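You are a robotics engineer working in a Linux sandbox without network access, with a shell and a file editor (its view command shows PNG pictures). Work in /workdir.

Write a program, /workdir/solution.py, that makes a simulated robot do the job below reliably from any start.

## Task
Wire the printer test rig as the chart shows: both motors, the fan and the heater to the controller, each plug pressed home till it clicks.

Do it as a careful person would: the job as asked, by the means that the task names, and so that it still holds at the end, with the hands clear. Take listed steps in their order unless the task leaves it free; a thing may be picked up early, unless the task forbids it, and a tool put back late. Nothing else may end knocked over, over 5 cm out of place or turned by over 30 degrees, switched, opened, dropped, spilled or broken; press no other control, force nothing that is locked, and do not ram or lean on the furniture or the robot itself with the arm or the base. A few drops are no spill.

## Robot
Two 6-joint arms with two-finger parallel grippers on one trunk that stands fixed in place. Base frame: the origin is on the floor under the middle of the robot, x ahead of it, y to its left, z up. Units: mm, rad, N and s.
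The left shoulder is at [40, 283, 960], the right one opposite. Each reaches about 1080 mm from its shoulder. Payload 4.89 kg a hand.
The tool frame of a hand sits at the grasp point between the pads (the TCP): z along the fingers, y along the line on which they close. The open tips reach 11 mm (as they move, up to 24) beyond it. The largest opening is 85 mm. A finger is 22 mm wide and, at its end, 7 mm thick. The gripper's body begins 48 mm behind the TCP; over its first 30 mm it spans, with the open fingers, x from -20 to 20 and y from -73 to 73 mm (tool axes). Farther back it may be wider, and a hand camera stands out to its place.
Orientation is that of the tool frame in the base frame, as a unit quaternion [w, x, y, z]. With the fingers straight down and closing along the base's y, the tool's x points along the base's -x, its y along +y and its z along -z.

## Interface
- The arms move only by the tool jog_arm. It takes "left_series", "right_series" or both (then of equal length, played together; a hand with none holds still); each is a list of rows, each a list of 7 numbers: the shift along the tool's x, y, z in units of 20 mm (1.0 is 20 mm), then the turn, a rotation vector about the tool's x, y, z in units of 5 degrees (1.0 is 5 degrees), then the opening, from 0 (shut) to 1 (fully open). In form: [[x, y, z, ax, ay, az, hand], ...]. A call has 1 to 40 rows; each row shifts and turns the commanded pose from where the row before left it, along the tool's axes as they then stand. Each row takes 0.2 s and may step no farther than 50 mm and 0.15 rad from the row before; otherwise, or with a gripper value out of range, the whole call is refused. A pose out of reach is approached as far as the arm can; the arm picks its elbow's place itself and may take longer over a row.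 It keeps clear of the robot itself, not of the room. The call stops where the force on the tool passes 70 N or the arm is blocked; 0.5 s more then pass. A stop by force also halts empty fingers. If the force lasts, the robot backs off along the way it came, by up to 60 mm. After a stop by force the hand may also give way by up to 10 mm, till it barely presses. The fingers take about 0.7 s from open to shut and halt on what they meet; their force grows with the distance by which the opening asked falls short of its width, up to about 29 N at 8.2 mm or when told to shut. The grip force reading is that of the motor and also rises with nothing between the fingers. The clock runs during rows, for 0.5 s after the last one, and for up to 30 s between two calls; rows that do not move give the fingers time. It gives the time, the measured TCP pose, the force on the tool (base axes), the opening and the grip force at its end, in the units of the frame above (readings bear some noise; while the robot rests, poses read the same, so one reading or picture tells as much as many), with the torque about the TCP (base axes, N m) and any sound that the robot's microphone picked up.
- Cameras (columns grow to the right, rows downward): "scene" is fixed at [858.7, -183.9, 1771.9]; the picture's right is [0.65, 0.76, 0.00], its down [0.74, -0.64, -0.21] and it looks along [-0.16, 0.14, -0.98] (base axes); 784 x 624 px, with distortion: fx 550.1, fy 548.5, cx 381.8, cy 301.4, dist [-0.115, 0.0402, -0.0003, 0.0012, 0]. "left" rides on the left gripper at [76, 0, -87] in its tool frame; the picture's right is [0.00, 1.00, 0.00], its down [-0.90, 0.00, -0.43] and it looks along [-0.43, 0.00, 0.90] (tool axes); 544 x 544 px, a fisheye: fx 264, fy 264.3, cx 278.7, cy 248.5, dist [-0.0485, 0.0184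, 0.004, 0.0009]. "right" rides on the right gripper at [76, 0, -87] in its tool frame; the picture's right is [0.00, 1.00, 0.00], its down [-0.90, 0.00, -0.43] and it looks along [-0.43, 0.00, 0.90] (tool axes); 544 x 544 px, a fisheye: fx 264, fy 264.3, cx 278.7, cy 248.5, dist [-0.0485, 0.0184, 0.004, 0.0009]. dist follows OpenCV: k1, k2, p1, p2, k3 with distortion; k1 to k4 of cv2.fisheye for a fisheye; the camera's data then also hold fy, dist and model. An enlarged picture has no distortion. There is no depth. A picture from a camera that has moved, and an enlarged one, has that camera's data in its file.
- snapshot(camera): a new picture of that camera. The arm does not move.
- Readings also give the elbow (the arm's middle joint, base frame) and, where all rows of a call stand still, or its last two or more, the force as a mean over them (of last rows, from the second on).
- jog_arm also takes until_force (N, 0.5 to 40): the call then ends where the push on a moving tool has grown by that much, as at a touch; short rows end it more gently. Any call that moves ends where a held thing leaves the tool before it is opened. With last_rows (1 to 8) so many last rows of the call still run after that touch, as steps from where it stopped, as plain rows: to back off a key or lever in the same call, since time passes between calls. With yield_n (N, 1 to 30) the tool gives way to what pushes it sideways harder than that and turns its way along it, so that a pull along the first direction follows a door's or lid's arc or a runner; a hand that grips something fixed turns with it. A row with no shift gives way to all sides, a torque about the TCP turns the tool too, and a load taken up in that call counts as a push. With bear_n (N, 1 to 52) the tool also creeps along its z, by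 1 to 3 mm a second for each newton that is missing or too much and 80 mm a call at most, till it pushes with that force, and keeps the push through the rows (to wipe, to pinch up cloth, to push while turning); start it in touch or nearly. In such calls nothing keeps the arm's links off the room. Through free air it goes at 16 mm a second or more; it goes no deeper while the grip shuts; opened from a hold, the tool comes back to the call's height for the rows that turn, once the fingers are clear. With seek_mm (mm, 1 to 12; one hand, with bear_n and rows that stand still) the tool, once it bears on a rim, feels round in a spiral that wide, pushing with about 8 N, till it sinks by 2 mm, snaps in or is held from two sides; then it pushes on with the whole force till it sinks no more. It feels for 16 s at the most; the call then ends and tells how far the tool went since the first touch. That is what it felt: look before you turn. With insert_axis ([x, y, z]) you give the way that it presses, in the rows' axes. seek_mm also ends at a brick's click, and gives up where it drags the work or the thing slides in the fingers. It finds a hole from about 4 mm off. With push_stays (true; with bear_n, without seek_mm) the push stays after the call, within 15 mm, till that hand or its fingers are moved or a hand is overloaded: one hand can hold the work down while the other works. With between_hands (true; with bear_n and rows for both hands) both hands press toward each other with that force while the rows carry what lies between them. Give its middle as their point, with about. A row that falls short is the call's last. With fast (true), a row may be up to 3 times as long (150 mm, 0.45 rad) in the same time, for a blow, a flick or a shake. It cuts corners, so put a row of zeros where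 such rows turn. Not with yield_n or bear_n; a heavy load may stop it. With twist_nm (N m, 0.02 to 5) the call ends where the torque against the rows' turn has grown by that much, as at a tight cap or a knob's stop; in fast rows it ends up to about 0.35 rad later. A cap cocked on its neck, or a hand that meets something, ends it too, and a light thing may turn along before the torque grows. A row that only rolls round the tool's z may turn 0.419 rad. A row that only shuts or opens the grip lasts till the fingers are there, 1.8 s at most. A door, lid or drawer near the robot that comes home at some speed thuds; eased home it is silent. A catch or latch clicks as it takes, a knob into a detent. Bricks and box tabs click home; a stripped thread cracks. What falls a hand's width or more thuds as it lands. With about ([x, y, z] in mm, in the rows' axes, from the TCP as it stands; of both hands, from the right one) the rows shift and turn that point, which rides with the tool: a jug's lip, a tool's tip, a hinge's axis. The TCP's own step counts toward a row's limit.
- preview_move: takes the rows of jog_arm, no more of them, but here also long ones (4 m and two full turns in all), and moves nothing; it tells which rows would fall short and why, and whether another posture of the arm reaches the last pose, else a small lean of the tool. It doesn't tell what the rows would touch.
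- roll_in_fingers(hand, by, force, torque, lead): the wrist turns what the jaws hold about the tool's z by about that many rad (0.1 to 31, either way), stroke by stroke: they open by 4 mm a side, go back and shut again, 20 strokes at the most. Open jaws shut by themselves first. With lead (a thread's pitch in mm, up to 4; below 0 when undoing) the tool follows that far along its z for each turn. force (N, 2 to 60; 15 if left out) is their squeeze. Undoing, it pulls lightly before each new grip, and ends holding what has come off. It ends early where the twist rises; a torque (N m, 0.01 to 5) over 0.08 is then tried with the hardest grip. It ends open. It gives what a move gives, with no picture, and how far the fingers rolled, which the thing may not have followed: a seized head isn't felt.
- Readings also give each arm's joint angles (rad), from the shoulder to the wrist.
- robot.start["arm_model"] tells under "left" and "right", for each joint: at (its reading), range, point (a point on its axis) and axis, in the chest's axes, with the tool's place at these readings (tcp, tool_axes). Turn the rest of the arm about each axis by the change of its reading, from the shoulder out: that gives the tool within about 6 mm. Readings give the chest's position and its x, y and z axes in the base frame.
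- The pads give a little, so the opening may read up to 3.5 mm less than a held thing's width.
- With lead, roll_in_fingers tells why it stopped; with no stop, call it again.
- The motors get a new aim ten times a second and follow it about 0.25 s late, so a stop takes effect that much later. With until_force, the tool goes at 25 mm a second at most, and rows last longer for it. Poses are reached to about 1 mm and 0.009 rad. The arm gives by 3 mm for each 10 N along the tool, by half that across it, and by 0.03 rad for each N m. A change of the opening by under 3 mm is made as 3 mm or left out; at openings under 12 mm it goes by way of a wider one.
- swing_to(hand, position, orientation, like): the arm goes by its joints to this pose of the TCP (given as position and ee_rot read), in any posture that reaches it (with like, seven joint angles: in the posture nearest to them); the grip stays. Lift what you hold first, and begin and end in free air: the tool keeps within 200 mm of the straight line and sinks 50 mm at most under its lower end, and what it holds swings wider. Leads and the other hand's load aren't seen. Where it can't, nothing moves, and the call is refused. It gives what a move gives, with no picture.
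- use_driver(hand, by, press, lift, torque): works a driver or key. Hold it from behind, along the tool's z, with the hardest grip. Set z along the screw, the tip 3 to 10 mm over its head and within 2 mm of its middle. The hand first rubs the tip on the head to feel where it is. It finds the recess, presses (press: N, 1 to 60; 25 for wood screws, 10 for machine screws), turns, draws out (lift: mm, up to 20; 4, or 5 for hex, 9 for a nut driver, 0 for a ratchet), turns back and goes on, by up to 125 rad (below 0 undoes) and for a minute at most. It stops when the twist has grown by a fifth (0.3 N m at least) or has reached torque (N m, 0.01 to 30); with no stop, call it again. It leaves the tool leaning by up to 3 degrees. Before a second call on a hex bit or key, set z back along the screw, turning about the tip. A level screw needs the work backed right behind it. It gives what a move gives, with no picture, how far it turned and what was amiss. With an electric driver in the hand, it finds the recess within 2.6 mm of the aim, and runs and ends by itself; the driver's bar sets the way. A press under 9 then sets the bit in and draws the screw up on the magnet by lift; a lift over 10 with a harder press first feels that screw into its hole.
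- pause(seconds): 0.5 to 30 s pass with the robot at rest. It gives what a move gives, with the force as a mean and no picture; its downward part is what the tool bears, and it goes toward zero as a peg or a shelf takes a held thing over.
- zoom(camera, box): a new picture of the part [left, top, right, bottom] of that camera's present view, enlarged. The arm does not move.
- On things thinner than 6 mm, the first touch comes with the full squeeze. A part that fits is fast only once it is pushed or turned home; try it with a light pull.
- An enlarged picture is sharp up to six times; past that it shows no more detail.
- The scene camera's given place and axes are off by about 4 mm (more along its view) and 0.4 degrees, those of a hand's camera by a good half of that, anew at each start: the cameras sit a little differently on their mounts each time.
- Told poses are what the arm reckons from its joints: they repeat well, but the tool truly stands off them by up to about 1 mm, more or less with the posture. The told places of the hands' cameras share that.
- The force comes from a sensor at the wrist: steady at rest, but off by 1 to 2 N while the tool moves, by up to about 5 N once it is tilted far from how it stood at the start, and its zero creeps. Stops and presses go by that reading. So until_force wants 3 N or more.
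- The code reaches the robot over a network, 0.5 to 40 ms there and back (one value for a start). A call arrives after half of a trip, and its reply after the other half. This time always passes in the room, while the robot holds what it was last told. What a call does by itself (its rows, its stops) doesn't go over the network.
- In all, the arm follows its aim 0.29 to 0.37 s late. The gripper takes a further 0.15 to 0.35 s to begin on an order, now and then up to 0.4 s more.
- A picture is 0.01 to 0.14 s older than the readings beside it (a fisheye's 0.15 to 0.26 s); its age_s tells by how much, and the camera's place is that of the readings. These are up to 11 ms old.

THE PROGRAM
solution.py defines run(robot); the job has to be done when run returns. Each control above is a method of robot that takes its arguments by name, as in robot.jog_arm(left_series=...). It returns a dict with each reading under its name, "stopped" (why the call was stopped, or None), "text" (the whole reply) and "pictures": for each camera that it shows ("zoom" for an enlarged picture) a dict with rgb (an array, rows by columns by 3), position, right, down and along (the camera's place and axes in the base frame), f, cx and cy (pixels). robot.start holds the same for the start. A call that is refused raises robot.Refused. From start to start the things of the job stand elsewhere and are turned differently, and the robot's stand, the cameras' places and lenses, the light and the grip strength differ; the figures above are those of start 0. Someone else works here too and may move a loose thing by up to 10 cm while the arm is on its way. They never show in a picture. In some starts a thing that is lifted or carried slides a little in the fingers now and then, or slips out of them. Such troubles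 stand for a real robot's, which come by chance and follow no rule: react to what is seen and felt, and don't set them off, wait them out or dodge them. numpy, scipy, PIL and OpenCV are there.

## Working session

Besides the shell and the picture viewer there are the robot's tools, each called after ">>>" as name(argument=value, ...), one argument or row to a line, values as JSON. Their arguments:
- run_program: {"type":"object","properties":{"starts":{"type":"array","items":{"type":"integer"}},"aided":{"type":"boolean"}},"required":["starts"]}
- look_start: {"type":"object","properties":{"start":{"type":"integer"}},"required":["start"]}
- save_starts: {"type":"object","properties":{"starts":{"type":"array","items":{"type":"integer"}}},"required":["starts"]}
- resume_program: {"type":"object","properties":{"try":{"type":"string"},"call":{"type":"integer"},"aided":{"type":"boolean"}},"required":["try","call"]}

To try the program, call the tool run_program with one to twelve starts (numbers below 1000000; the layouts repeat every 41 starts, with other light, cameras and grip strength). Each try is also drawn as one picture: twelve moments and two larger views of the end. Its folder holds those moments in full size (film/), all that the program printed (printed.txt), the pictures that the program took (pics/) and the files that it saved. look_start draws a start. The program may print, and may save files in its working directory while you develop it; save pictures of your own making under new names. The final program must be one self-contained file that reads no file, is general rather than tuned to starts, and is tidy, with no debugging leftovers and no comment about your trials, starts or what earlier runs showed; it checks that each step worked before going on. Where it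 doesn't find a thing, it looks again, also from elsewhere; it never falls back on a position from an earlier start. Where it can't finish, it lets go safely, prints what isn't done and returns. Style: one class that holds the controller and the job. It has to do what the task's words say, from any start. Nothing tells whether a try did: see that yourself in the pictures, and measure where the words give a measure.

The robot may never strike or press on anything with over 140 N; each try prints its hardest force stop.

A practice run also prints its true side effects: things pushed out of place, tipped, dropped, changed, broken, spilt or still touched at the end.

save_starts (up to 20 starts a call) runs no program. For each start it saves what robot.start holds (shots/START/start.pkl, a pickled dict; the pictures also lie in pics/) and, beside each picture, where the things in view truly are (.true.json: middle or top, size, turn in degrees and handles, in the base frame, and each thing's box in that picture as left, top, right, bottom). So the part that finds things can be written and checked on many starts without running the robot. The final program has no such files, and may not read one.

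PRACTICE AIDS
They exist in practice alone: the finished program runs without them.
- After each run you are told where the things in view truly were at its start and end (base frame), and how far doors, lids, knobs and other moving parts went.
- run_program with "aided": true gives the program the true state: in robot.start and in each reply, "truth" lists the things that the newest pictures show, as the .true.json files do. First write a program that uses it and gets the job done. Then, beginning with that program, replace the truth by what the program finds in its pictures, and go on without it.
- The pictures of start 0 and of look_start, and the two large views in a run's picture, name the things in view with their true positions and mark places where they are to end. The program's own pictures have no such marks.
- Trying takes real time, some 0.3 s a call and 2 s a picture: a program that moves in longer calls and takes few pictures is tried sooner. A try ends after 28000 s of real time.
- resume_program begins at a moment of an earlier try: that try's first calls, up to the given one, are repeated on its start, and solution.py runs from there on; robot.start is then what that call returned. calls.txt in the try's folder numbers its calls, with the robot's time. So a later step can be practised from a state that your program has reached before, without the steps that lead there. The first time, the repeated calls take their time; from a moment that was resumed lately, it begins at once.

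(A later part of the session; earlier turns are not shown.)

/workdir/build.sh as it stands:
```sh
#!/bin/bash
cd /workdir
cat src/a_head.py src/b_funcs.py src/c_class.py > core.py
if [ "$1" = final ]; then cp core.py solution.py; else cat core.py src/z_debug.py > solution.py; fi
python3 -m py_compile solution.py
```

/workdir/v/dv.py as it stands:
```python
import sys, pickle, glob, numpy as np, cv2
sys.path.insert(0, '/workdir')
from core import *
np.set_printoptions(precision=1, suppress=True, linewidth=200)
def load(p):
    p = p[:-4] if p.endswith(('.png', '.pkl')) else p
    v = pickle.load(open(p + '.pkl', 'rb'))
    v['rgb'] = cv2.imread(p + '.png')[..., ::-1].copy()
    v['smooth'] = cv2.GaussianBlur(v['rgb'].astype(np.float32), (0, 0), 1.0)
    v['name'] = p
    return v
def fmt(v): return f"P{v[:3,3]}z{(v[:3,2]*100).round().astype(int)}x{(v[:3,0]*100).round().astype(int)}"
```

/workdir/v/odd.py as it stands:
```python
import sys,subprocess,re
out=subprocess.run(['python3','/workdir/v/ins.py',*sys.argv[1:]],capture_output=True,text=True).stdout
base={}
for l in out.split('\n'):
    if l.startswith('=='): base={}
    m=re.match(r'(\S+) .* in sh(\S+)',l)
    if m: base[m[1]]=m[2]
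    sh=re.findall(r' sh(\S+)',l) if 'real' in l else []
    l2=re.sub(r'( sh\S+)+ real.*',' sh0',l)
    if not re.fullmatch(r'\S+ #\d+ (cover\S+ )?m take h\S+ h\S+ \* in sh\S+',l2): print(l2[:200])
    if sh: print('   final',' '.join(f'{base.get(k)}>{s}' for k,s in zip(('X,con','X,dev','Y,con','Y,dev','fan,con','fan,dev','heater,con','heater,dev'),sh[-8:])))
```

```bash
cd /workdir && ls && wc -l src/*.py
```

```text
__pycache__
backup
build.sh
core.py
pics
runs
shots
solution.py
src
start0
v
xl.py
  353 src/a_head.py
  276 src/b_funcs.py
  874 src/c_class.py
   84 src/z_debug.py
 1587 total
```

```bash
cd /workdir && cat src/c_class.py
```

```text
class Setback(Exception):
    """A step did not work out and has to be tried afresh."""


class RigWirer:
    """Holds the robot's controls and what is known of the rig, and does the job."""

    def __init__(self, robot):
        self.robot = robot
        self.setbacks = (Setback, robot.Refused, ValueError)

        self.reading = robot.start
        self.sounds = []
        self.steady = True
        self.opening = FULL_OPENING
        self.foot, self.other_foot = (
            np.add(robot.start["chest position"], robot.start["arm_model"][hand]["point"][0])
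            for hand in ("right", "left"))
        self.blocked = []  # joint angles that the arm did not get to

        self.lens = robot.start["pictures"]["right"]
        self.mount = np.linalg.inv(self.tool()) @ self.told_pose(self.lens)
        self.mount_error = np.eye(4)
        self.white = np.ones(3)
        self.overview = None

        self.rig = None
        self.colours = {}  # of each device's lead
        self.seated = {}  # for each socket that is done, the most that its plug may stand up
        self.pressed = set()  # sockets whose plug has been pressed from behind
        self.used_spots, self.used_trails = [], []  # in moving the plug that is wanted now
        self.awkward = False  # whether the last plug could not be gripped where it lay

        self.kind = None
        self.gripped = self.held = None  # the plug in the tool frame, as planned and as seen
        self.crosswise = False

    # Moving

    def call(self, control, **arguments):
        self.reading = getattr(self.robot, control)(**arguments)
        self.sounds += [line for line in self.reading["text"].splitlines() if "heard" in line]
        self.steady = control == "pause"
        return self.reading["stopped"]

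    def tool(self, hand="right"):
        w, x, y, z = self.reading[hand + "_ee_rot"]
        turn = Rotation.from_quat([x, y, z, w]).as_matrix()
        return pose_of(self.reading[hand + "_position"], turn)

    def joints(self):
        return np.delete(self.reading["right_joint angles"], 2)

    def width(self):
        return self.reading["right_gripper_width"]

    def force(self):
        return np.array(self.reading["right_contact_force"])

    def follow(self, poses, step=35.0, hand="right", **options):
        """Takes the tool through the poses in short rows; tells why it stopped, if it did."""
        rows, last = [], self.tool(hand)
        grip = self.opening / FULL_OPENING if hand == "right" else 1.0
        for pose in poses:
            way, turn = difference(last, pose).reshape(2, 3)
            count = int(max(np.linalg.norm(way) / step, np.linalg.norm(turn) / 0.14)) + 1
            for index in range(count):
                shift = Rotation.from_rotvec(turn * index / count).inv().apply(way)
                rows.append([*(shift / count / 20).tolist(),
                             *(np.degrees(turn) / count / 5).tolist(), grip])
            last = pose
        for first in range(0, len(rows), 40):
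            stopped = self.call("jog_arm", **{hand + "_series": rows[first:first + 40]}, **options)
            if stopped:
                return stopped
        return None

    def shift(self, shift, **options):
        return self.follow([shifted(self.tool(), shift)], **options)

    def set_fingers(self, opening):
        self.opening = opening
        self.call("jog_arm", right_series=[[0, 0, 0, 0, 0, 0, opening / FULL_OPENING]] * 4)

    def solve(self, pose):
        return arm_joints(shifted(pose, -self.foot))

    def obstacles(self):
        """Boxes in the rig frame: its parts, the seated plugs, the bench and what is beyond it."""
        plugs = [((x - half, -half, 0), (x + half, half, top))
                 for x in (DEVICES[device][end] for device, end in self.seated)
                 for half, top in ((9, 25), (4, 36))]
        bench = ((-2000, -2000, -200), (2000, 2000, -RIG_HEIGHT))
        beyond = ((480, -2000, -200), (2000, 2000, 40))
        return np.array([*RIG_BOXES, *plugs, bench, beyond], float)

    def room(self, pose, opening=None):
        """How far arm and hand stay off bench, rig and chart at a pose; -inf out of reach."""
        joints = self.solve(pose)
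        if joints is None or any(abs(joints - blocked).max() < 0.15 for blocked in self.blocked):
            return -np.inf
        hand = hand_spheres(self.opening if opening is None else opening)
        elbow, forearm_end, first, second = arm_pose(joints)[1]
        links = np.vstack([np.linspace(elbow, forearm_end, 8), np.linspace(forearm_end, first, 3),
                           np.linspace(first, second, 3)]) + self.foot
        centres = np.vstack([apply(pose, hand[:, :3]), links])
        radii = np.r_[hand[:, 3], np.full(len(links), 70.0)]
        if np.min(np.linalg.norm((centres - self.other_foot)[:, :2], axis=1) - radii) < 200:
            return -np.inf
        if self.rig is None:
            return np.min(centres[:, 2] - radii) - BENCH_HEIGHT
        return self.gap(centres, radii)

    def gap(self, centres, radii):
        """How far some spheres stay off bench, rig and chart."""
        centres, boxes = apply(np.linalg.inv(self.rig), centres), self.obstacles()
        beyond = np.maximum(boxes[:, 0] - centres[:, None], centres[:, None] - boxes[:, 1])
        gaps = np.linalg.norm(np.maximum(beyond, 0), axis=-1) + np.minimum(beyond.max(-1), 0)
        before = (CHART_FOOT + CHART_SLOPE * (centres[:, 2] + RIG_HEIGHT) - centres[:, 1]) * 0.9
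        chart = np.maximum(before, centres[:, 2] - CHART_TOP)
        return np.min(np.minimum(gaps.min(1), chart) - radii)

    def route(self, start, end, straight):
        """Poses between two others that turn the joints evenly, the TCP on a line if straight."""
        first = self.solve(start)
        first = self.joints() if first is None else first
        last = self.solve(end)
        count = int(max(distance_between(start, end) / 34, abs(last - first).max() / 0.12)) + 1
        poses = []
        for share in np.arange(1, count) / count:
            pose = shifted(arm_pose(first + share * (last - first))[0], self.foot)
            if straight:
                pose[:3, 3] = start[:3, 3] + share * (end[:3, 3] - start[:3, 3])
            poses.append(pose)
        return poses + [end]

    def ways_to(self, goal):
        """Yields ways to a pose: directly, rising first, and by way of an upright hand."""
        start = self.tool()
        for rise, straight in itertools.product((0, 50, 120), (True, False)):
            above = [shifted(pose, rise * UP) for pose in (start, goal)]
            if not rise:
                yield self.route(start, goal, straight)
            elif all(self.solve(pose) is not None for pose in above):
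                yield [above[0], *self.route(*above, straight), goal]
        upright = [shifted(arm_pose([joints[0], 0.5, 1.3, 1.8, np.pi / 2, joints[5]])[0], self.foot)
                   for joints in (self.joints(), self.solve(goal))]
        if all(self.solve(pose) is not None for pose in upright):
            yield [pose for first, last in zip([start, *upright], [*upright, goal])
                   for pose in self.route(first, last, False)]

    def move(self, goal, anchor=None, **options):
        """Goes to a pose on a way that is clear and within a cord's reach of the anchor."""
        start = self.tool()
        if self.solve(goal) is None:
            raise Setback("a pose is out of reach")
        least = max(min(8.0, self.room(start), self.room(goal)) - 1, -20)
        for poses in self.ways_to(goal):
            if any(self.room(pose) < least for pose in poses):
                continue
            joints = [self.solve(pose) for pose in poses]
            if abs(np.diff(joints, axis=0)).max(initial=0) > 0.6:
                continue
            if anchor is not None:
                spans = [np.linalg.norm(pose[:3, 3] - anchor) for pose in (start, *poses)]
                if max(spans) > max(CORD_LENGTH - 20, spans[0] + 5, spans[-1] + 5):
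                    continue
            stopped = self.follow(poses, **options)
            if stopped:
                raise Setback(f"the arm was stopped: {stopped}")
            if distance_between(self.tool(), goal) > 6:
                self.blocked.append(joints[-1])
                raise Setback("the arm fell short of a pose")
            return
        raise Setback("no clear way for the arm")

    def park_left_arm(self):
        start = self.tool("left")
        raised = shifted(start, max(0.0, 1200 - start[2, 3]) * UP)
        parked = pose_of((400, 650, 1200), start[:3, :3])
        self.follow([raised, parked], hand="left")
        if distance_between(self.tool("left"), parked) > 100:
            raise Setback("the left arm did not get out of the way")

    # Looking

    @staticmethod
    def told_pose(picture):
        return pose_along(picture["position"], picture["along"], picture["right"])

    def view_of(self, picture, error):
        told = self.told_pose(picture)
        smooth = cv2.GaussianBlur(picture["rgb"].astype(np.float32), (0, 0), 1.0)
        return dict(picture, told=told, pose=told @ error, white=self.white, smooth=smooth)

    def look(self, target=None, radius=None):
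        """A picture from the hand: whole, or enlarged round a target."""
        if not self.steady:
            self.call("pause", seconds=0.5)
        if target is None:
            picture = self.robot.snapshot(camera="right")["pictures"]["right"]
            return self.view_of(picture, self.mount_error)
        camera = dict(self.lens, pose=self.tool() @ self.mount @ self.mount_error)
        half = max(45.0, self.lens["f"] * radius / np.linalg.norm(target - camera["pose"][:3, 3]))
        size = np.array(self.lens["rgb"].shape[1::-1])
        middle = np.clip(project(camera, target), half + 1, size - half - 1)
        box = np.r_[middle - half, middle + half].round().astype(int).tolist()
        picture = self.robot.zoom(camera="right", box=box)["pictures"]["zoom"]
        return self.view_of(picture, self.mount_error)

    def aim(self, target, distance, facing, lean=0.0):
        """Brings the camera to where it sees the target clear of the fingers.

        As near as the arm allows, the camera is at that distance and on the side of the hand
        that faces the given way, and the fingers lean toward that side by lean.
        """
        outward = unit(level(target - self.foot))
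        choices = []
        for turn, tilt, farther in itertools.product(np.radians(range(-180, 180, 15)),
                                                     np.radians(range(-20, 61, 10)), (0, 100, 200)):
            pose = pose_of(turn=tilt * np.cross(outward, UP)) @ leaning(facing + turn, lean)
            ray = pose[:3, :3] @ unit([-0.15, 0, 1])
            pose[:3, 3] = target - (distance + farther) * ray - pose[:3, :3] @ self.mount[:3, 3]
            choices.append((abs(turn) + 2 * abs(tilt) + farther / 20, len(choices), pose))
        for _, _, pose in sorted(choices):
            if self.room(pose) > 15:
                return self.move(pose)
        raise Setback("no place for the camera")

    def on_rig(self, x, y, z=0.0):
        return self.rig @ pose_of((x, y, z))

    def on_bench(self, x, y, z=0.0):
        return self.on_rig(x, y, z - RIG_HEIGHT)

    def socket_pose(self, socket):
        return self.on_rig(DEVICES[socket[0]][socket[1]], 0)

    def locate_rig(self):
        """Finds the rig roughly: in the fixed camera's picture, else from the hand."""
        centre = np.array([680.0, 70.0, BENCH_HEIGHT + RIG_HEIGHT])
        for side in (None, 0, -150, 150):
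            if side is None:
                picture = self.robot.snapshot(camera="scene")["pictures"]["scene"]
                view = self.view_of(picture, np.eye(4))
            else:
                self.aim(centre + (0, side - 100, 0), 450, np.pi)
                view = self.look()
            score, pose = find_rig(view, centre, 250, 280)
            if score > 0.55:
                self.rig = pose
                if self.survey_sockets():
                    return
                self.rig = None
        raise Setback("the rig is not to be found")

    def survey_sockets(self):
        """Measures the sockets from several sides, and with them how the camera sits."""
        sightings = []
        for x, facing, lean, distance in (
                (-20, 180, 0, 260), (-20, 270, 10, 210), (20, 130, 20, 200), (192, 200, -25, 230),
                (20, 180, -30, 180), (-192, 180, -30, 190), (-192, 300, 15, 200)):
            target = self.on_rig(x, 0)[:3, 3]
            self.aim(target, distance, np.radians(facing), np.radians(lean))
            view = self.look(target, 75)
            near = {(device, end): (self.socket_pose((device, end)), DEVICES[device]["kind"])
                    for device, end in SOCKETS if abs(DEVICES[device][end] - x) < 50}
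            common = find_sockets(view, near.values(), 8 if len(sightings) > 4 else 30)
            for socket, (pose, kind) in near.items() if common is not None else ():
                offset = find_sockets(view, [(pose @ pose_of(common), kind)], 4)
                if offset is not None:
                    sightings.append((view, socket, project(view, apply(pose, common + offset))))
            misses = self.adjust(sightings) if sightings else np.zeros(0)
        return np.sum(misses < 1.2) >= 10

    def adjust(self, sightings):
        """Fits the rig's pose and the camera's mount to the sightings; gives their misses in mm."""
        start = self.rig

        def poses(values):
            return start @ pose_of(values[:3], values[3] * UP), pose_of(values[4:7], values[7:])

        def misses(values):
            rig, error = poses(values)
            return np.array([(project(dict(view, pose=view["told"] @ error),
                                      apply(rig, [DEVICES[device][end], 0, 0])) - pixel)
                             * 200 / view["f"] for view, (device, end), pixel in sightings])

        spread = np.array([30, 30, 4, 0.05, 2.5, 2.5, 2.5, 0.005, 0.005, 0.005])
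        fit = least_squares(lambda values: np.r_[misses(values).ravel() / 0.5, values / spread],
                            np.zeros(10), x_scale=spread, loss="soft_l1")
        self.rig, self.mount_error = poses(fit.x)
        return np.linalg.norm(misses(fit.x), axis=1)

    def balance_white(self):
        """Takes the colour of the bare bench for white."""
        bench = self.on_bench(0, -150)
        self.aim(bench[:3, 3], 330, np.radians(270))
        top = rectify(self.look(), apply(bench, plane_grid(250, 70, 4)))
        self.white = np.median(top, axis=(0, 1))

    def read_chart(self):
        """Reads which lead goes to which device from the order of the chart's coloured bars."""
        face = self.rig @ pose_along((0, 225, 85), (0, -1, CHART_SLOPE), (1, 0, 0))
        grid = apply(face, plane_grid(300, 140, 2))
        for x in (20, 150, -110, 20):
< truncated lines 309-560 >
...he socket; None where the hand has no room."""
        if DEVICES[socket[0]]["kind"] == "round":
            sides = range(270, 179, -10)
        else:
            sides = (270, 90) if crosswise else (180, 0)
        for side in np.radians(sides):
            pose = self.socket_pose(socket) @ leaning(side, 0) @ np.linalg.inv(held)
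            if (min(self.room(shifted(pose, rise * UP), RELEASE_OPENING) for rise in (2, 85)) > 0
                    and self.solve(pose) is not None and self.solve(pose)[2] > 0.35):
                return pose
        return None

    def plan_grasp(self, socket, plug, view=None, most=np.inf):
        """The tool's pose, the plug's pose in it and the opening for the best grip; None for none.

        A view tells what lies beside the plug; most limits how far the grip may be from the best.
        """
        kind = DEVICES[socket[0]]["kind"]
        if kind == "flat":
            faces = [plug @ pose_of(turn=k * np.pi / 2 * UP) for k in range(4)]
            plug = max(faces, key=lambda face: face[2, 0])
        else:
            plug = pose_along(plug[:3, 3], plug[:3, 2], UP)
        cord, body = (np.inf, np.inf) if view is None else finger_room(view, plug)
        for cost, slant, skew, bank, height in grips(kind):
            opening = 2 * PLUGS[kind]["half"][1] + 7 + 0.7 * abs(skew)
            passes_cord = cord >= (opening / 2 + 8 if height < 5 else 12)
            if cost > most or body < opening / 2 + 14 or not passes_cord:
                continue
            held = plug_in_tool(kind, np.radians(slant), height)
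            twist = pose_of((0, 0, -14), np.radians((skew, 0, bank))) @ pose_of((0, 0, 14))
            pose = plug @ twist @ np.linalg.inv(held)
            if (all(self.room(shifted(pose, rise * UP), opening) > 0 for rise in (0, 30, 70))
                    and self.seat_pose(socket, held, False) is not None):
                return pose, held, opening
        return None

    def grip(self, kind, held):
        """Shuts the fingers on a plug that is expected at that pose in the tool frame."""
        self.set_fingers(0)
        width, (narrow, wide) = self.width(), PLUGS[kind]["half"]
        if not 2 * narrow - 2 < width < 2 * wide + 1.2:
            raise Setback(f"the fingers closed to {width} mm")
        self.kind, self.gripped, self.held, self.crosswise = kind, held, held, False

    def take(self, device, plug, grasp):
        """Grips a lying plug and lifts it."""
        colour, kind = self.colours[device], DEVICES[device]["kind"]
        pose, held, self.opening = grasp
        self.move(shifted(pose, 30 * UP))
        seen, matched = fit_plug([self.look(middle_of(plug), 32)], colour, kind, [plug],
                                 (0.1, 3, 3, 0.1, 0.003, 0.003))
        if matched < 0.45:
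            raise Setback("the plug is no longer where it was")
        correction = seen @ np.linalg.inv(plug)
        pose = correction @ pose
        self.awkward = True
        self.follow([shifted(pose, 20 * UP), shifted(pose, 6 * UP)], step=10, until_force=6)
        self.follow([pose], step=2, until_force=4)
        if self.tool()[2, 3] - pose[2, 3] > 3:
            raise Setback("something is in the fingers' way")
        self.grip(kind, held)
        self.awkward = False
        self.shift(70 * UP, step=15)
        self.check_hold()

    def check_hold(self):
        """Measures how the plug sits between the fingers now."""
        if self.width() < 9:
            raise Setback("the plug slipped out")
        guess = self.tool() @ self.gripped
        pose, roll, strength = fit_held(self.look(middle_of(guess), 32), self.kind, guess)
        held = np.linalg.inv(self.tool()) @ pose
        corners = [(x, 0, PAD_REACH) for x in (-PAD_HALF_WIDTH, PAD_HALF_WIDTH)]
        front = apply(np.linalg.inv(held), corners)[:, 2].max()
        if strength < 0.4 or not -13 < front < -1.2:
            raise Setback("the plug sits badly in the fingers")
        self.held, self.crosswise = held, self.kind == "flat" and roll > 0

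    def carry(self, socket, goal):
        self.move(goal, self.anchor(socket[0]), step=18)

    def fetch(self, socket):
        """Finds a loose plug of the lead that belongs in the socket and picks it up."""
        device = socket[0]
        first, awkward, self.awkward = self.anchor(device) is None, self.awkward, False
        seen = []
        for found in self.search(device):
            if first:
                found.sort(key=lambda plug: -self.place_of(plug)[1])
            for rough in found:
                plug, view = self.measure(device, rough)
                grasp = None if view is None or awkward else self.plan_grasp(socket, plug, view)
                if grasp:
                    return self.take(device, plug, grasp)
                if plug is not None:
                    seen.append((plug, view))
            if seen:
                break
        plug, view = seen[0] if seen else (self.cord_end(device), None)
        self.relocate(socket, plug, view)
        raise Setback("the plug lay awkwardly and was moved")

    def over_seat(self, socket, height):
        seat = self.seat_pose(socket, self.held, self.crosswise)
        if seat is None:
            raise Setback("the hand has no room at the socket")
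        return shifted(seat, height * UP)

    def clicked(self):
        return any("snap" in sound for sound in self.sounds)

    def twist_in(self):
        """Turns the held plug to and fro about its axis under the push; tells whether it sank."""
        height = self.tool()[2, 3]
        for angle in np.radians((3, 3, -9, -3, 6)):
            plug = self.tool() @ self.held
            self.follow([plug @ pose_of(turn=angle * UP) @ np.linalg.inv(self.held)])
            if self.tool()[2, 3] < height - 1.2:
                return True
        return False

    def press(self, home, most, inside=False):
        """Presses down step by step till it clicks or resists; tells whether the nose is in.

        home is the tool's height with the plug home. The hand gives way to sideways pushes.
        """
        rest, load, touch, self.sounds = self.force(), np.zeros(3), None, []
        for depth in (4, *[2] * 5, *[2.5] * 8):
            self.shift(0.12 * level(load) - depth * UP, step=1.5)
            load, height = self.force() - rest, self.tool()[2, 3] - home
            if touch is None and load[2] > 2.5:
                touch = height
            inside = inside or (touch is not None and touch - height > 1.6 and height < INSIDE)
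            if self.clicked() or height < -2 or load[2] > most:
                break
            if not inside and load[2] > 10 and not (self.kind == "flat" and self.twist_in()):
                break
        self.shift((self.force() - rest) * (0.1, 0.1, 1 / STIFFNESS), step=3)
        return inside

    def press_from_behind(self, socket, height):
        """Presses on the back of a plug standing in its socket, a finger each side of the cord."""
        back = apply(self.socket_pose(socket), (0, 0, PLUGS[DEVICES[socket[0]]["kind"]]["body"]))
        tips = back + (height + 4) * UP
        pose = self.reachable_tips(tips, np.radians((90, 0, 45)), RELEASE_OPENING)
        if pose is None:
            raise Setback("the hand has no room at the socket")
        self.opening = RELEASE_OPENING
        self.move(shifted(pose, 50 * UP))
        self.follow([pose], step=10, until_force=6)
        self.set_fingers(8.5)
        self.press(pose[2, 3] - height - 4, 27, inside=True)
        self.pressed.add(socket)
        self.let_go(socket)

    def pull_out(self, socket, height):
        """Grips a plug that stands in its socket and draws it out."""
        kind = DEVICES[socket[0]]["kind"]
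        held = plug_in_tool(kind, np.radians(35), 1.5)
        seats = [self.seat_pose(socket, held, crosswise) for crosswise in (True, False)]
        pose = next((shifted(seat, height * UP) for seat in seats if seat is not None), None)
        self.pressed.remove(socket)
        if pose is None:
            raise Setback("the hand has no room at the socket")
        self.opening = RELEASE_OPENING
        self.move(pose @ pose_of((0, 0, -45)))
        if self.follow([pose], step=5, until_force=5):
            raise Setback("something is in the fingers' way")
        self.grip(kind, held)
        self.shift(30 * UP, step=3)
        self.check_hold()

    def let_go(self, socket):
        """Opens the fingers and takes the hand off the rig without hooking a cord.

        A lead with both ends in stands in an arch, from under which the hand leaves sideways.
        Where a cord pulls on the hand, it goes back and tries another way.
        """
        self.gripped = None
        self.set_fingers(RELEASE_OPENING)
        low = self.tool() @ pose_of((0, 0, -45))
        self.follow([low], step=15)
        for aside in (0 if self.anchor(socket[0]) is None else -170, 110, -170, 0):
            out = shifted(low, aside * self.rig[:3, 1])
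            way = [out, shifted(out, 130 * UP)]
            if all(self.room(pose) > 0 for pose in way):
                if not self.follow(way, step=10, until_force=4):
                    return
                self.follow([out, low] if self.tool()[2, 3] > low[2, 3] + 10 else [low], step=15)
        self.shift(130 * UP, step=10)

    def insert(self, socket, cords):
        """Stands the held plug over the socket, presses it in and lets go of it."""
        nose, way = PLUGS[self.kind]["nose"], self.way_in(socket, cords)
        self.carry(socket, shifted(self.over_seat(socket, 70), way[0] - 90 * self.rig[:3, 1]))
        self.carry(socket, shifted(self.over_seat(socket, 70), way[0]))
        for distance, direction in NUDGES:
            self.follow([shifted(self.over_seat(socket, nose + 8), way[0])], step=15)
            self.check_hold()
            way = self.way_in(socket, np.vstack([cords, self.cords_on(socket)[0]]))
            seat = shifted(self.over_seat(socket, 0), distance * heading(np.radians(direction)))
            if np.linalg.norm(difference(self.tool(), seat)[3:]) > 0.5:
                raise Setback("the plug has turned in the fingers")
            self.follow([shifted(seat, (nose + 6) * UP + way[0]),
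                         *(shifted(seat, (nose + 1.5) * UP + shift) for shift in way)], step=4)
            inside = self.press(seat[2, 3], 20)
            height = self.tool()[2, 3] - seat[2, 3]
            if self.clicked() and height < LATCHED:
                return self.let_go(socket)
            if inside and not self.clicked():
                self.let_go(socket)
                return self.press_from_behind(socket, max(height, 3.0))
            self.shift((nose + 3 - height) * UP, step=3)
            if self.clicked():
                raise Setback("something lies under the plug")
        raise Setback("the plug does not go in")

    def lay_down(self, socket):
        """Lays the held plug on the bench."""
        plug = self.tool() @ self.gripped
        for spot in self.free_spots(socket, middle_of(plug), np.zeros(3), 0):
            low, high = (shifted(spot @ np.linalg.inv(self.gripped), rise * UP) for rise in (1, 60))
            if min(self.room(low, RELEASE_OPENING), self.room(high)) > 0:
                self.used_spots.append(middle_of(spot))
                self.carry(socket, high)
                self.follow([low], step=5, until_force=4)
                return
        raise Setback("no place for the plug")

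    def lower(self):
        """Brings the hand straight down as far as there is room, so that nothing falls from it."""
        below = (shifted(self.tool(), -depth * UP) for depth in range(5, 250, 5))
        poses = list(itertools.takewhile(lambda pose: self.room(pose) > 5, below))
        self.follow(poses[-1:], step=5, until_force=4)

    def recover(self, socket):
        """Puts down what the hand may hold, opens it and draws it back."""
        width = self.width() if self.opening == 0 else 0
        if self.gripped is not None and width > 9:
            try:
                self.shift(40 * UP, step=10)
                self.lay_down(socket)
            except self.setbacks as setback:
                print(f"Putting down: {setback}")
                self.lower()
        elif width > 1:
            self.lower()
        self.gripped = None
        self.set_fingers(RELEASE_OPENING)
        self.shift(70 * UP, step=20)

    # The job

    def set_up(self):
        self.locate_rig()
        self.balance_white()
        self.read_chart()

    def connect(self, socket):
        """Gets the right plug into a socket till it clicks, and looks whether it is home."""
        self.aim(self.socket_pose(socket)[:3, 3], 240, np.radians(270), np.radians(-8))
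        own, others = self.cords_on(socket)
        height = self.standing_height(socket) if np.sum(abs(own).max(1) < 11) > 40 else None
        highest = SNUG if height is None else LATCHED
        if height is None:
            self.fetch(socket)
            self.insert(socket, others)
        elif socket in self.pressed:
            self.pull_out(socket, height)
            self.insert(socket, others)
        else:
            self.press_from_behind(socket, height)
        height = self.standing_height(socket)
        home = self.clicked() if height is None else height < LATCHED
        if not home:
            raise Setback("the plug is not home")
        self.pressed.discard(socket)
        self.used_spots, self.used_trails = [], []
        self.seated[socket] = highest if height is None else min(highest, height + PLAY)

    def inspect(self, socket):
        """Looks whether a plug is still as far in as it was; if not, it has to be done again."""
        height = self.standing_height(socket)
        if height is None or height > self.seated[socket]:
            del self.seated[socket]

    def attempt(self, tries, step, socket=None):
        """Does a step, afresh after each setback."""
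        for _ in range(tries):
            try:
                return step(socket) if socket else step()
            except self.setbacks as setback:
                print(f"{' '.join(socket or ('setting up',))}: {setback}")
                self.recover(socket)

    def do_job(self):
        self.attempt(2, self.park_left_arm)
        self.attempt(3, self.set_up)
        for _ in range(4 if self.colours else 0):
            for socket in SOCKETS:
                if socket not in self.seated:
                    self.attempt(6, self.connect, socket)
            for socket in sorted(self.seated):
                self.attempt(2, self.inspect, socket)
            if len(self.seated) == len(SOCKETS):
                break
        self.shift((-60, -100, max(0.0, 1030 - self.tool()[2, 3])))
        for device, end in SOCKETS:
            if (device, end) not in self.seated:
                print(f"Not done: the {device} lead is not plugged in at its {end} end.")


def run(robot):
    RigWirer(robot).do_job()
```

```bash
cd /workdir && ./build.sh && sed -n 305,565p src/c_class.py
```

```text
        """Reads which lead goes to which device from the order of the chart's coloured bars."""
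        face = self.rig @ pose_along((0, 225, 85), (0, -1, CHART_SLOPE), (1, 0, 0))
        grid = apply(face, plane_grid(300, 140, 2))
        for x in (20, 150, -110, 20):
            target = apply(face, (x, 20, 0))
            self.aim(target, 350, np.radians(270), np.radians(-25))
            view = self.look(target, 180)
            bars = {colour: find_bar(rectify(view, grid, colour_mask(view, colour)))
                    for colour in COLOURS}
            if all(bars.values()) and np.ptp([bar[0] for bar in bars.values()]) < 25:
                slope = np.median([bar[2] for bar in bars.values()])
                depths = {colour: slope * bar[0] - bar[1] for colour, bar in bars.items()}
                self.colours = dict(zip(DEVICES, sorted(depths, key=depths.get)))
                return
        raise Setback("the chart cannot be read")

    def hidden(self):
        """Coloured things on the rig that are no loose plugs."""
        columns = [apply(self.socket_pose(socket), np.vstack([ring(13, -3), ring(13, 36)]))
                   for socket in self.seated]
        return columns + [apply(self.rig, HOT_LABEL)]

    def place_of(self, plug):
        return apply(np.linalg.inv(self.rig), middle_of(plug))

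    def search(self, device):
        """Looks over the bench from one place after another; yields rough poses of loose plugs."""
        side = np.sign(DEVICES[device]["device"])
        for x, y, facing in ((200, -130, 270), (300, -60, 180), (60, -130, 180), (-200, -130, 270)):
            self.aim(self.on_bench(side * x, y)[:3, 3], 350, np.radians(facing))
            self.overview = self.look()
            found = find_plugs(self.overview, self.colours[device],
                               self.on_bench(side * 40, -110, 7), 470, 250, 1.5, self.hidden())
            hits = [(score - 0.25 * over_rig(self.place_of(plug)), plug) for score, plug in found
                    if abs(self.place_of(plug)[0]) < BENCH_HALF_WIDTH]
            hits.sort(key=lambda hit: -hit[0])
            yield [plug for score, plug in hits[:2] if score > hits[0][0] - 0.2]

    def cord_end(self, device):
        """Guesses the pose of a plug that is out of sight from the outermost piece of its cord."""
        side, cord = np.sign(DEVICES[device]["device"]), []
        for x, y in itertools.product((95, 305), (-220, -40)):
            bench = self.on_bench(side * x, y, CORD_RADIUS)
            self.aim(bench[:3, 3], 310, np.radians(270))
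            grid = apply(bench, plane_grid(105, 90, 1.5))
            cord += list(carve([self.look(bench[:3, 3], 125)], grid, {self.colours[device]}))
        if len(cord) < 60:
            raise Setback("no loose end of that lead is to be seen")
        outward = cord - self.on_bench(side * 150, -60, CORD_RADIUS)[:3, 3]
        end = np.argsort(np.linalg.norm(outward, axis=1))[-15]
        return pose_along(cord[end], outward[end], UP) @ pose_of((0, 0, 30))

    def close_view(self, device, rough, turn, lean):
        """A close view of a loose plug and its rough pose in that; None if it shows none."""
        axis, middle = rough[:3, 2], middle_of(rough)
        self.aim(middle, 220, np.arctan2(axis[1], axis[0]) + np.radians(turn), np.radians(lean))
        view = self.look(middle, 70)
        found = find_plugs(view, self.colours[device], pose_of(middle), 70, 70, 0.8, self.hidden())
        return view, min((pose for _, pose in found), default=None,
                         key=lambda pose: np.linalg.norm(middle_of(pose) - middle))

    def measure(self, device, rough):
        """A loose plug's pose (None if none is there) and, if that is exact, a view of it."""
        colour, kind = self.colours[device], DEVICES[device]["kind"]
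        view, rough = self.close_view(device, rough, 0, -8)
        if rough is None:
            return None, None
        height = self.on_bench(0, 0, PLUGS[kind]["lying"])[2, 3]
        lying = shifted(rough, (height - rough[2, 3]) * UP)
        pose, matched = fit_plug([view], colour, kind, [lying], (0.2, 8, 8, 0.3, 0.005, 0.005))
        if matched > 0.75 and not over_rig(self.place_of(pose)):
            return pose, view
        toward_front = 60 if np.cross(UP, rough[:3, 2]) @ self.rig[:3, 1] > 0 else -60
        second, other = self.close_view(device, rough, toward_front, 25)
        if other is None:
            return rough, None
        middle = pose_of(crossing([view["pose"][:3, 3], second["pose"][:3, 3]],
                                  [middle_of(rough), middle_of(other)]), rough[:3, :3])
        guesses = [middle @ pose_of(turn=(0, pitch, 0)) @ pose_of((0, 0, 12), roll * UP)
                   for pitch in (0, -0.5, 0.5) for roll in (-0.25, 0.25)]
        pose, matched = fit_plug([view, second], colour, kind, guesses, (6, 6, 6, 0.4, 0.4, 0.4))
        return (pose, view) if matched > 0.55 else (rough, None)

    def standing_height(self, socket):
        """How far over its home the right plug stands in a socket; None if it is not seen there."""
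        colour, kind = self.colours[socket[0]], DEVICES[socket[0]]["kind"]
        home = self.socket_pose(socket) @ pose_of(turn=(np.pi, 0, 0))
        best, height = 0.5, None
        for facing in (270, 230, 310):
            self.aim(middle_of(home), 230, np.radians(facing), np.radians(-45))
            view = self.look(middle_of(home), 40)
            pose, matched = fit_plug([view], colour, kind, [home, shifted(home, 6 * UP)],
                                     (0.7, 0.7, 5, 0.04, 0.04, 0.2))
            if matched > best and pose[2, 3] > home[2, 3] - SNUG:
                best, height = matched, pose[2, 3] - home[2, 3]
            if best > 0.75:
                break
        return height

    # Clearing the way

    def reachable_tips(self, point, directions, opening):
        """The most upright pose with the fingertips at a point that has room; None for none."""
        for lean, direction in itertools.product(np.radians((0, 20, 35, 50)), directions):
            pose = tips_at(point, direction, lean)
            if min(self.room(shifted(pose, rise * UP), opening) for rise in (2, 50)) > 0:
                return pose
        return None

    def cords_on(self, socket):
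        """Where a socket's own lead and the others show round it, as points in its frame."""
        pose, grid = self.socket_pose(socket), plane_grid(50, 50, 1.0)
        view, own = self.look(pose[:3, 3], 60), {self.colours[socket[0]]}
        return [grid[leads_at(view, apply(pose, grid + 3 * UP), colours)]
                for colours in (own, set(COLOURS) - own)]

    def way_in(self, socket, cords):
        """Level shifts from the socket along which the held plug shoves cords off it.

        The plug comes down at the first and ends at the last.
        """
        if np.sum(abs(cords).max(1) < 12) < 8:
            return [np.zeros(3)]
        pose, ways = self.socket_pose(socket), []
        low = self.over_seat(socket, PLUGS[self.kind]["nose"])

        def is_free(shift):
            return (self.room(shifted(low, shift), 16) > 0
                    and self.gap([pose[:3, 3] + shift + 14 * UP], 11) > 0)

        for angle, back in itertools.product(np.radians(range(0, 360, 30)), range(5, 31, 5)):
            way = pose[:3, :3] @ heading(angle)
            if is_free(-back * way):
                under = np.sum(abs(cords + back * heading(angle)).max(1) < 11)
                beyond = max((far for far in range(4, 25, 4) if is_free(far * way)), default=0)
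                shifts = [-back * way, beyond * way, np.zeros(3)]
                ways.append((under / 2 + back - beyond, len(ways), shifts))
        return min(ways)[2] if ways else [np.zeros(3)]

    def anchor(self, device):
        """Where the cord leaves the lead's seated plug, if it has one."""
        for socket in self.seated:
            if socket[0] == device:
                return apply(self.socket_pose(socket), (0, 0, 34))
        return None

    def free_spots(self, socket, present, direction, trail):
        """Yields poses on the bench from which a plug is easy to take, best first.

        The plug is now at the present place and points in the given direction. It is held
        by the cord at the distance trail behind its middle. An anchored cord tends to swing
        the plug into line, so spots that allow for that come first.
        """
        device = socket[0]
        bench, step, anchor = self.on_bench(0, -170, 4), 3.0, self.anchor(device)
        grid = plane_grid(400, 160, step)
        clutter = leads_at(self.overview, apply(bench, grid), set(COLOURS) - {self.colours[device]})
        patch, spots = plane_grid(45, 33, step).reshape(-1, 3) - (10, 0, 0), []
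        source = self.socket_pose(socket)[:3, 3] if anchor is None else anchor
        for x, y, angle in itertools.product(range(-280, 281, 40), (50, 15, -20, -55),
                                             np.radians(range(0, 360, 30))):
            spot = pose_of((x, y, 3), angle * UP)
            plug = bench @ spot @ pose_along((12, 0, 0), (1, 0, 0), UP)
            middle, end = middle_of(plug), apply(plug, (0, 0, -12 - trail))
            outward = level(middle - source)
            if y - trail * np.sin(angle) < -80 or (
                    anchor is not None and np.linalg.norm(end - anchor) > CORD_LENGTH - trail - 30):
                continue
            cells = (apply(spot, patch) - grid[0, 0]) / step
            cost = (40 * map_coordinates(clutter * 1.0, [cells[:, 1], cells[:, 0]], order=1).mean()
                    + abs(np.linalg.norm(outward) - 230) / 80
                    + np.linalg.norm(middle - present) / 300
                    - (unit(outward) + 0.7 * direction) @ plug[:3, 2]
                    + sum(np.linalg.norm(middle - used) < 50 for used in self.used_spots))
            spots.append((cost, len(spots), plug, turn_between(plug[:3, 2], outward)))
        for share in (0,) if anchor is None else (0.6, 0):
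            for _, _, plug, swing in sorted(spots)[:200]:
                if all(self.plan_grasp(socket, plug @ pose_of(turn=(turn, 0, 0)), most=most)
                       for turn, most in ((-0.3, 2.5), (0.3, 2.5), (share * swing, 4))):
                    yield plug

    def find_holds(self, device, plug, view):
        """Yields places to pinch a loose lead as (point, direction to the plug's tip, trail).

        They lie on the cord, as seen from three sides, and on the plug if the view shows it free.
        On the bench, an anchored cord would swing a plug back that is laid down by its body.
        """
        lying, anchor = pose_along(plug[:3, 3], plug[:3, 2], UP), self.anchor(device)
        free = view is not None and min(finger_room(view, lying)) > 27
        body = [(middle_of(plug) + 3 * UP, unit(level(plug[:3, 2])), 0.0)] if free else []
        if anchor is None or over_rig(self.place_of(plug)):
            yield from body
        own, views = {self.colours[device]}, []
        x, y, _ = self.place_of(plug @ pose_of((0, 0, -50)))
        bench = self.on_bench(x, min(y, -20), CORD_RADIUS)
        for facing, lean in ((270, -8), (270, -35), (180, -35)):
            self.aim(bench[:3, 3], 310, np.radians(facing), np.radians(lean))
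            views.append(self.look(bench[:3, 3], 160))
        layer = plane_grid(160, 160, 2.5)
        space = apply(bench, np.vstack([layer + z * UP for z in range(0, 85, 3)]))
        cord = carve(views, space, own)
        if anchor is not None:
            cord = cord[np.linalg.norm(cord - anchor, axis=1) > 50]
        if len(cord):
            yield from cord_holds(cord, carve(views, space, set(COLOURS) - own), middle_of(plug))
        yield from body

    def plan_relocation(self, socket, plug, view):
        """The opening and the tool's poses to pinch a lead, to lift it and to lay it down."""
        bench, tried = self.on_bench(0, 0)[2, 3], list(self.used_trails)
        for point, axis, trail in self.find_holds(socket[0], plug, view):
            if any(abs(trail - other) < 20 for other in tried):
                continue
            opening, skew = (CORD_OPENING, 25) if trail else (RELEASE_OPENING, 12)
            turns = np.radians([side + way * skew for way in (0, 1, -1) for side in (0, 180)])
            tips = point - min(8.0, point[2] - bench) * UP
            pinch = self.reachable_tips(tips, np.arctan2(axis[1], axis[0]) + turns, opening)
            if pinch is None:
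                continue
            tried.append(trail)
            height, ahead = np.clip(trail + 35, 70, 170), max(0.5 * trail, trail - 55)
            lifted = shifted(pinch, 0.6 * level(middle_of(plug) - tips) + height * UP)
            for spot in itertools.islice(self.free_spots(socket, middle_of(plug), axis, trail), 8):
                turn = turn_between(axis, spot[:3, 2])
                laid = pose_of(apply(spot, (0, 0, -12 - trail)), turn * UP) @ shifted(pinch, -tips)
                way = [shifted(laid, forward * spot[:3, 2] + up * UP) for forward, up in
                       ((ahead, height), (0.2 * trail + 10, 0.3 * height), (0, 0))]
                if (all(self.room(pose, RELEASE_OPENING) > 0 for pose in way)
                        and abs(self.solve(laid)[5] - self.solve(shifted(pinch, 2 * UP))[5]) < 3.4):
                    self.used_spots.append(middle_of(spot))
                    self.used_trails.append(trail)
                    if self.room(lifted) <= 0:
                        lifted = shifted(pinch, height * UP)
                    return opening, pinch, lifted, way
        self.used_trails = []
        raise Setback("an awkward plug cannot be reached")

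    def relocate(self, socket, plug, view):
        """Moves a plug that lies awkwardly to a free place, if need be by its cord."""
        self.opening, pinch, lifted, way = self.plan_relocation(socket, plug, view)
        self.move(shifted(pinch, 50 * UP))
        self.follow([shifted(pinch, 6 * UP)], step=15)
        self.follow([shifted(pinch, -2 * UP)], step=1.5, until_force=3)
        self.set_fingers(0)
        if self.width() < 1:
            raise Setback("the fingers missed the lead")
        self.follow([shifted(pinch, 50 * UP), lifted], step=10, until_force=6)
        self.move(way[0], step=10, until_force=7)
        self.follow(way[1:], step=10, until_force=6)
        self.set_fingers(RELEASE_OPENING)
        self.shift(70 * UP)

    # Handling plugs

    def seat_pose(self, socket, held, crosswise):
        """The tool's pose with a held plug home in the socket; None where the hand has no room."""
        if DEVICES[socket[0]]["kind"] == "round":
            sides = range(270, 179, -10)
        else:
            sides = (270, 90) if crosswise else (180, 0)
        for side in np.radians(sides):
```

>>> run_program(
  starts=[133],
  aided=true,
)

```text
start 133: the program ran to its end; ended at 1216 s after 741 calls; force stops 0; side effects: none; picture: runs/040_start133/film.png
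truly, at the start (base frame, mm): red lead middle [478.0, -34.0, 743.0]; red plug middle [369.0, -63.0, 747.0], turned 3.0 degrees; red plug middle [366.0, -19.0, 747.0], turned 12.0 degrees; green lead middle [591.0, 97.0, 743.0]; green plug middle [503.0, 33.0, 747.0], turned 28.0 degrees; green plug middle [479.0, 70.0, 747.0], turned 68.0 degrees; blue lead middle [843.0, 2.0, 742.0]; blue plug middle [943.0, -47.0, 746.0], turned 124.0 degrees; blue plug middle [954.0, -4.0, 746.0], turned 171.0 degrees; yellow lead middle [923.0, 110.0, 743.0]; yellow plug middle [1007.0, 126.0, 746.0], turned -13.0 degrees; yellow plug middle [1014.0, 169.0, 746.0], turned -102.0 degrees; wiring chart middle [773.0, 440.0, 873.0], turned -6.0 degrees
truly, at the end (base frame, mm): red lead middle [541.0, 192.0, 884.0]; red plug middle [620.0, 182.0, 790.0], turned 1.0 degrees; red plug middle [445.0, 182.0, 790.0], turned 0.0 degrees; green lead middle [604.0, 238.0, 818.0]; green plug middle [660.0, 182.0, 790.0], turned -180.0 degrees; green plug middle [530.0, 182.0, 790.0], turned 0.0 degrees; blue lead middle [759.0, 241.0, 819.0]; blue plug middle [700.0, 182.0, 792.0], turned -150.0 degrees; blue plug middle [830.0, 182.0, 792.0], turned -90.0 degrees; yellow lead middle [790.0, 199.0, 857.0]; yellow plug middle [740.0, 181.0, 792.0], turned -26.0 degrees; yellow plug middle [914.0, 181.0, 793.0], turned -126.0 degrees
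```

```bash
cd /workdir && cat runs/040_start133/printed.txt | head -40; python3 v/odd.py runs/040_*; python3 /tmp/rel.py runs/040_* | grep ^040
```

```text
== runs/040_start133
heater,dev #272 m m RELOCATE#284 !'the plug lay awkwardly and was moved')
heater,con #345 m RELOCATE#354 !'the plug lay awkwardly and was moved')
heater,con #374 m RELOCATE#383 !'the plug lay awkwardly and was moved')
heater,con #403 m RELOCATE#412 !'the plug lay awkwardly and was moved')
heater,con #432 m RELOCATE#441 !'the plug lay awkwardly and was moved')
heater,con #461 m RELOCATE#470 !'the plug lay awkwardly and was moved')
heater,con #490 m RELOCATE#499 !'an awkward plug cannot be reached') sh-0.0 sh-0.2 sh-0.1 sh-0.0 sh0.48 sh0.32 sh0.32
heater,con #531 m RELOCATE#540 !'the plug lay awkwardly and was moved')
heater,con #560 m RELOCATE#569 !'the plug lay awkwardly and was moved')
heater,con #589 m RELOCATE#598 !'the plug lay awkwardly and was moved')
heater,con #618 m RELOCATE#627 !'the plug lay awkwardly and was moved')
heater,con #647 m RELOCATE#656 !'the plug lay awkwardly and was moved')
   final -0.1>-0.1 0.04>0.01 -0.2>-0.0 -0.3>0.16 0.23>0.27 -0.1>0.23 0.30>0.28 0.17>0.55

040_start133 heat dev trail   91 before    -9 plan     0 got     7 outward   nan dist  nan | want-out   nan got-out   nan err     7 [ 252. -127.] take 
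040_start133 heat con trail   43 before   -87 plan   -60 got  -121 outward  -118 dist  224 | want-out    58 got-out    -3 err   -61 [ 131. -198.] relo 
040_start133 heat con trail   63 before  -121 plan   -30 got  -104 outward  -105 dist  228 | want-out    75 got-out     1 err   -74 [ 175. -220.] relo 
040_start133 heat con trail   88 before  -104 plan   -30 got  -126 outward  -118 dist  248 | want-out    88 got-out    -8 err   -96 [ 119. -219.] relo 
040_start133 heat con trail  111 before  -126 plan   -60 got  -146 outward  -136 dist  238 | want-out    76 got-out   -10 err   -86 [  64. -165.] relo 
040_start133 heat con trail    0 before  -146 plan   -90 got  -138 outward  -131 dist  293 | want-out    41 got-out    -6 err   -48 [  42. -219.] relo 
040_start133 heat con trail   51 before  -138 plan     0 got  -169 outward  -148 dist  266 | want-out   148 got-out   -21 err  -169 [   8. -140.] relo 
040_start133 heat con trail   99 before  -169 plan   -30 got  -154 outward  -139 dist  257 | want-out   109 got-out   -15 err  -124 [  42. -170.] relo 
040_start133 heat con trail   77 before  -154 plan   -60 got  -142 outward  -132 dist  280 | want-out    72 got-out   -10 err   -82 [  49. -209.] relo 
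040_start133 heat con trail  122 before  -142 plan   -60 got  -104 outward  -116 dist  233 | want-out    56 got-out    12 err   -44 [ 135. -210.] relo 
040_start133 heat con trail    0 before  -104 plan   -90 got  -135 outward  -141 dist  310 | want-out    51 got-out     6 err   -45 [  -6. -195.] take 
```

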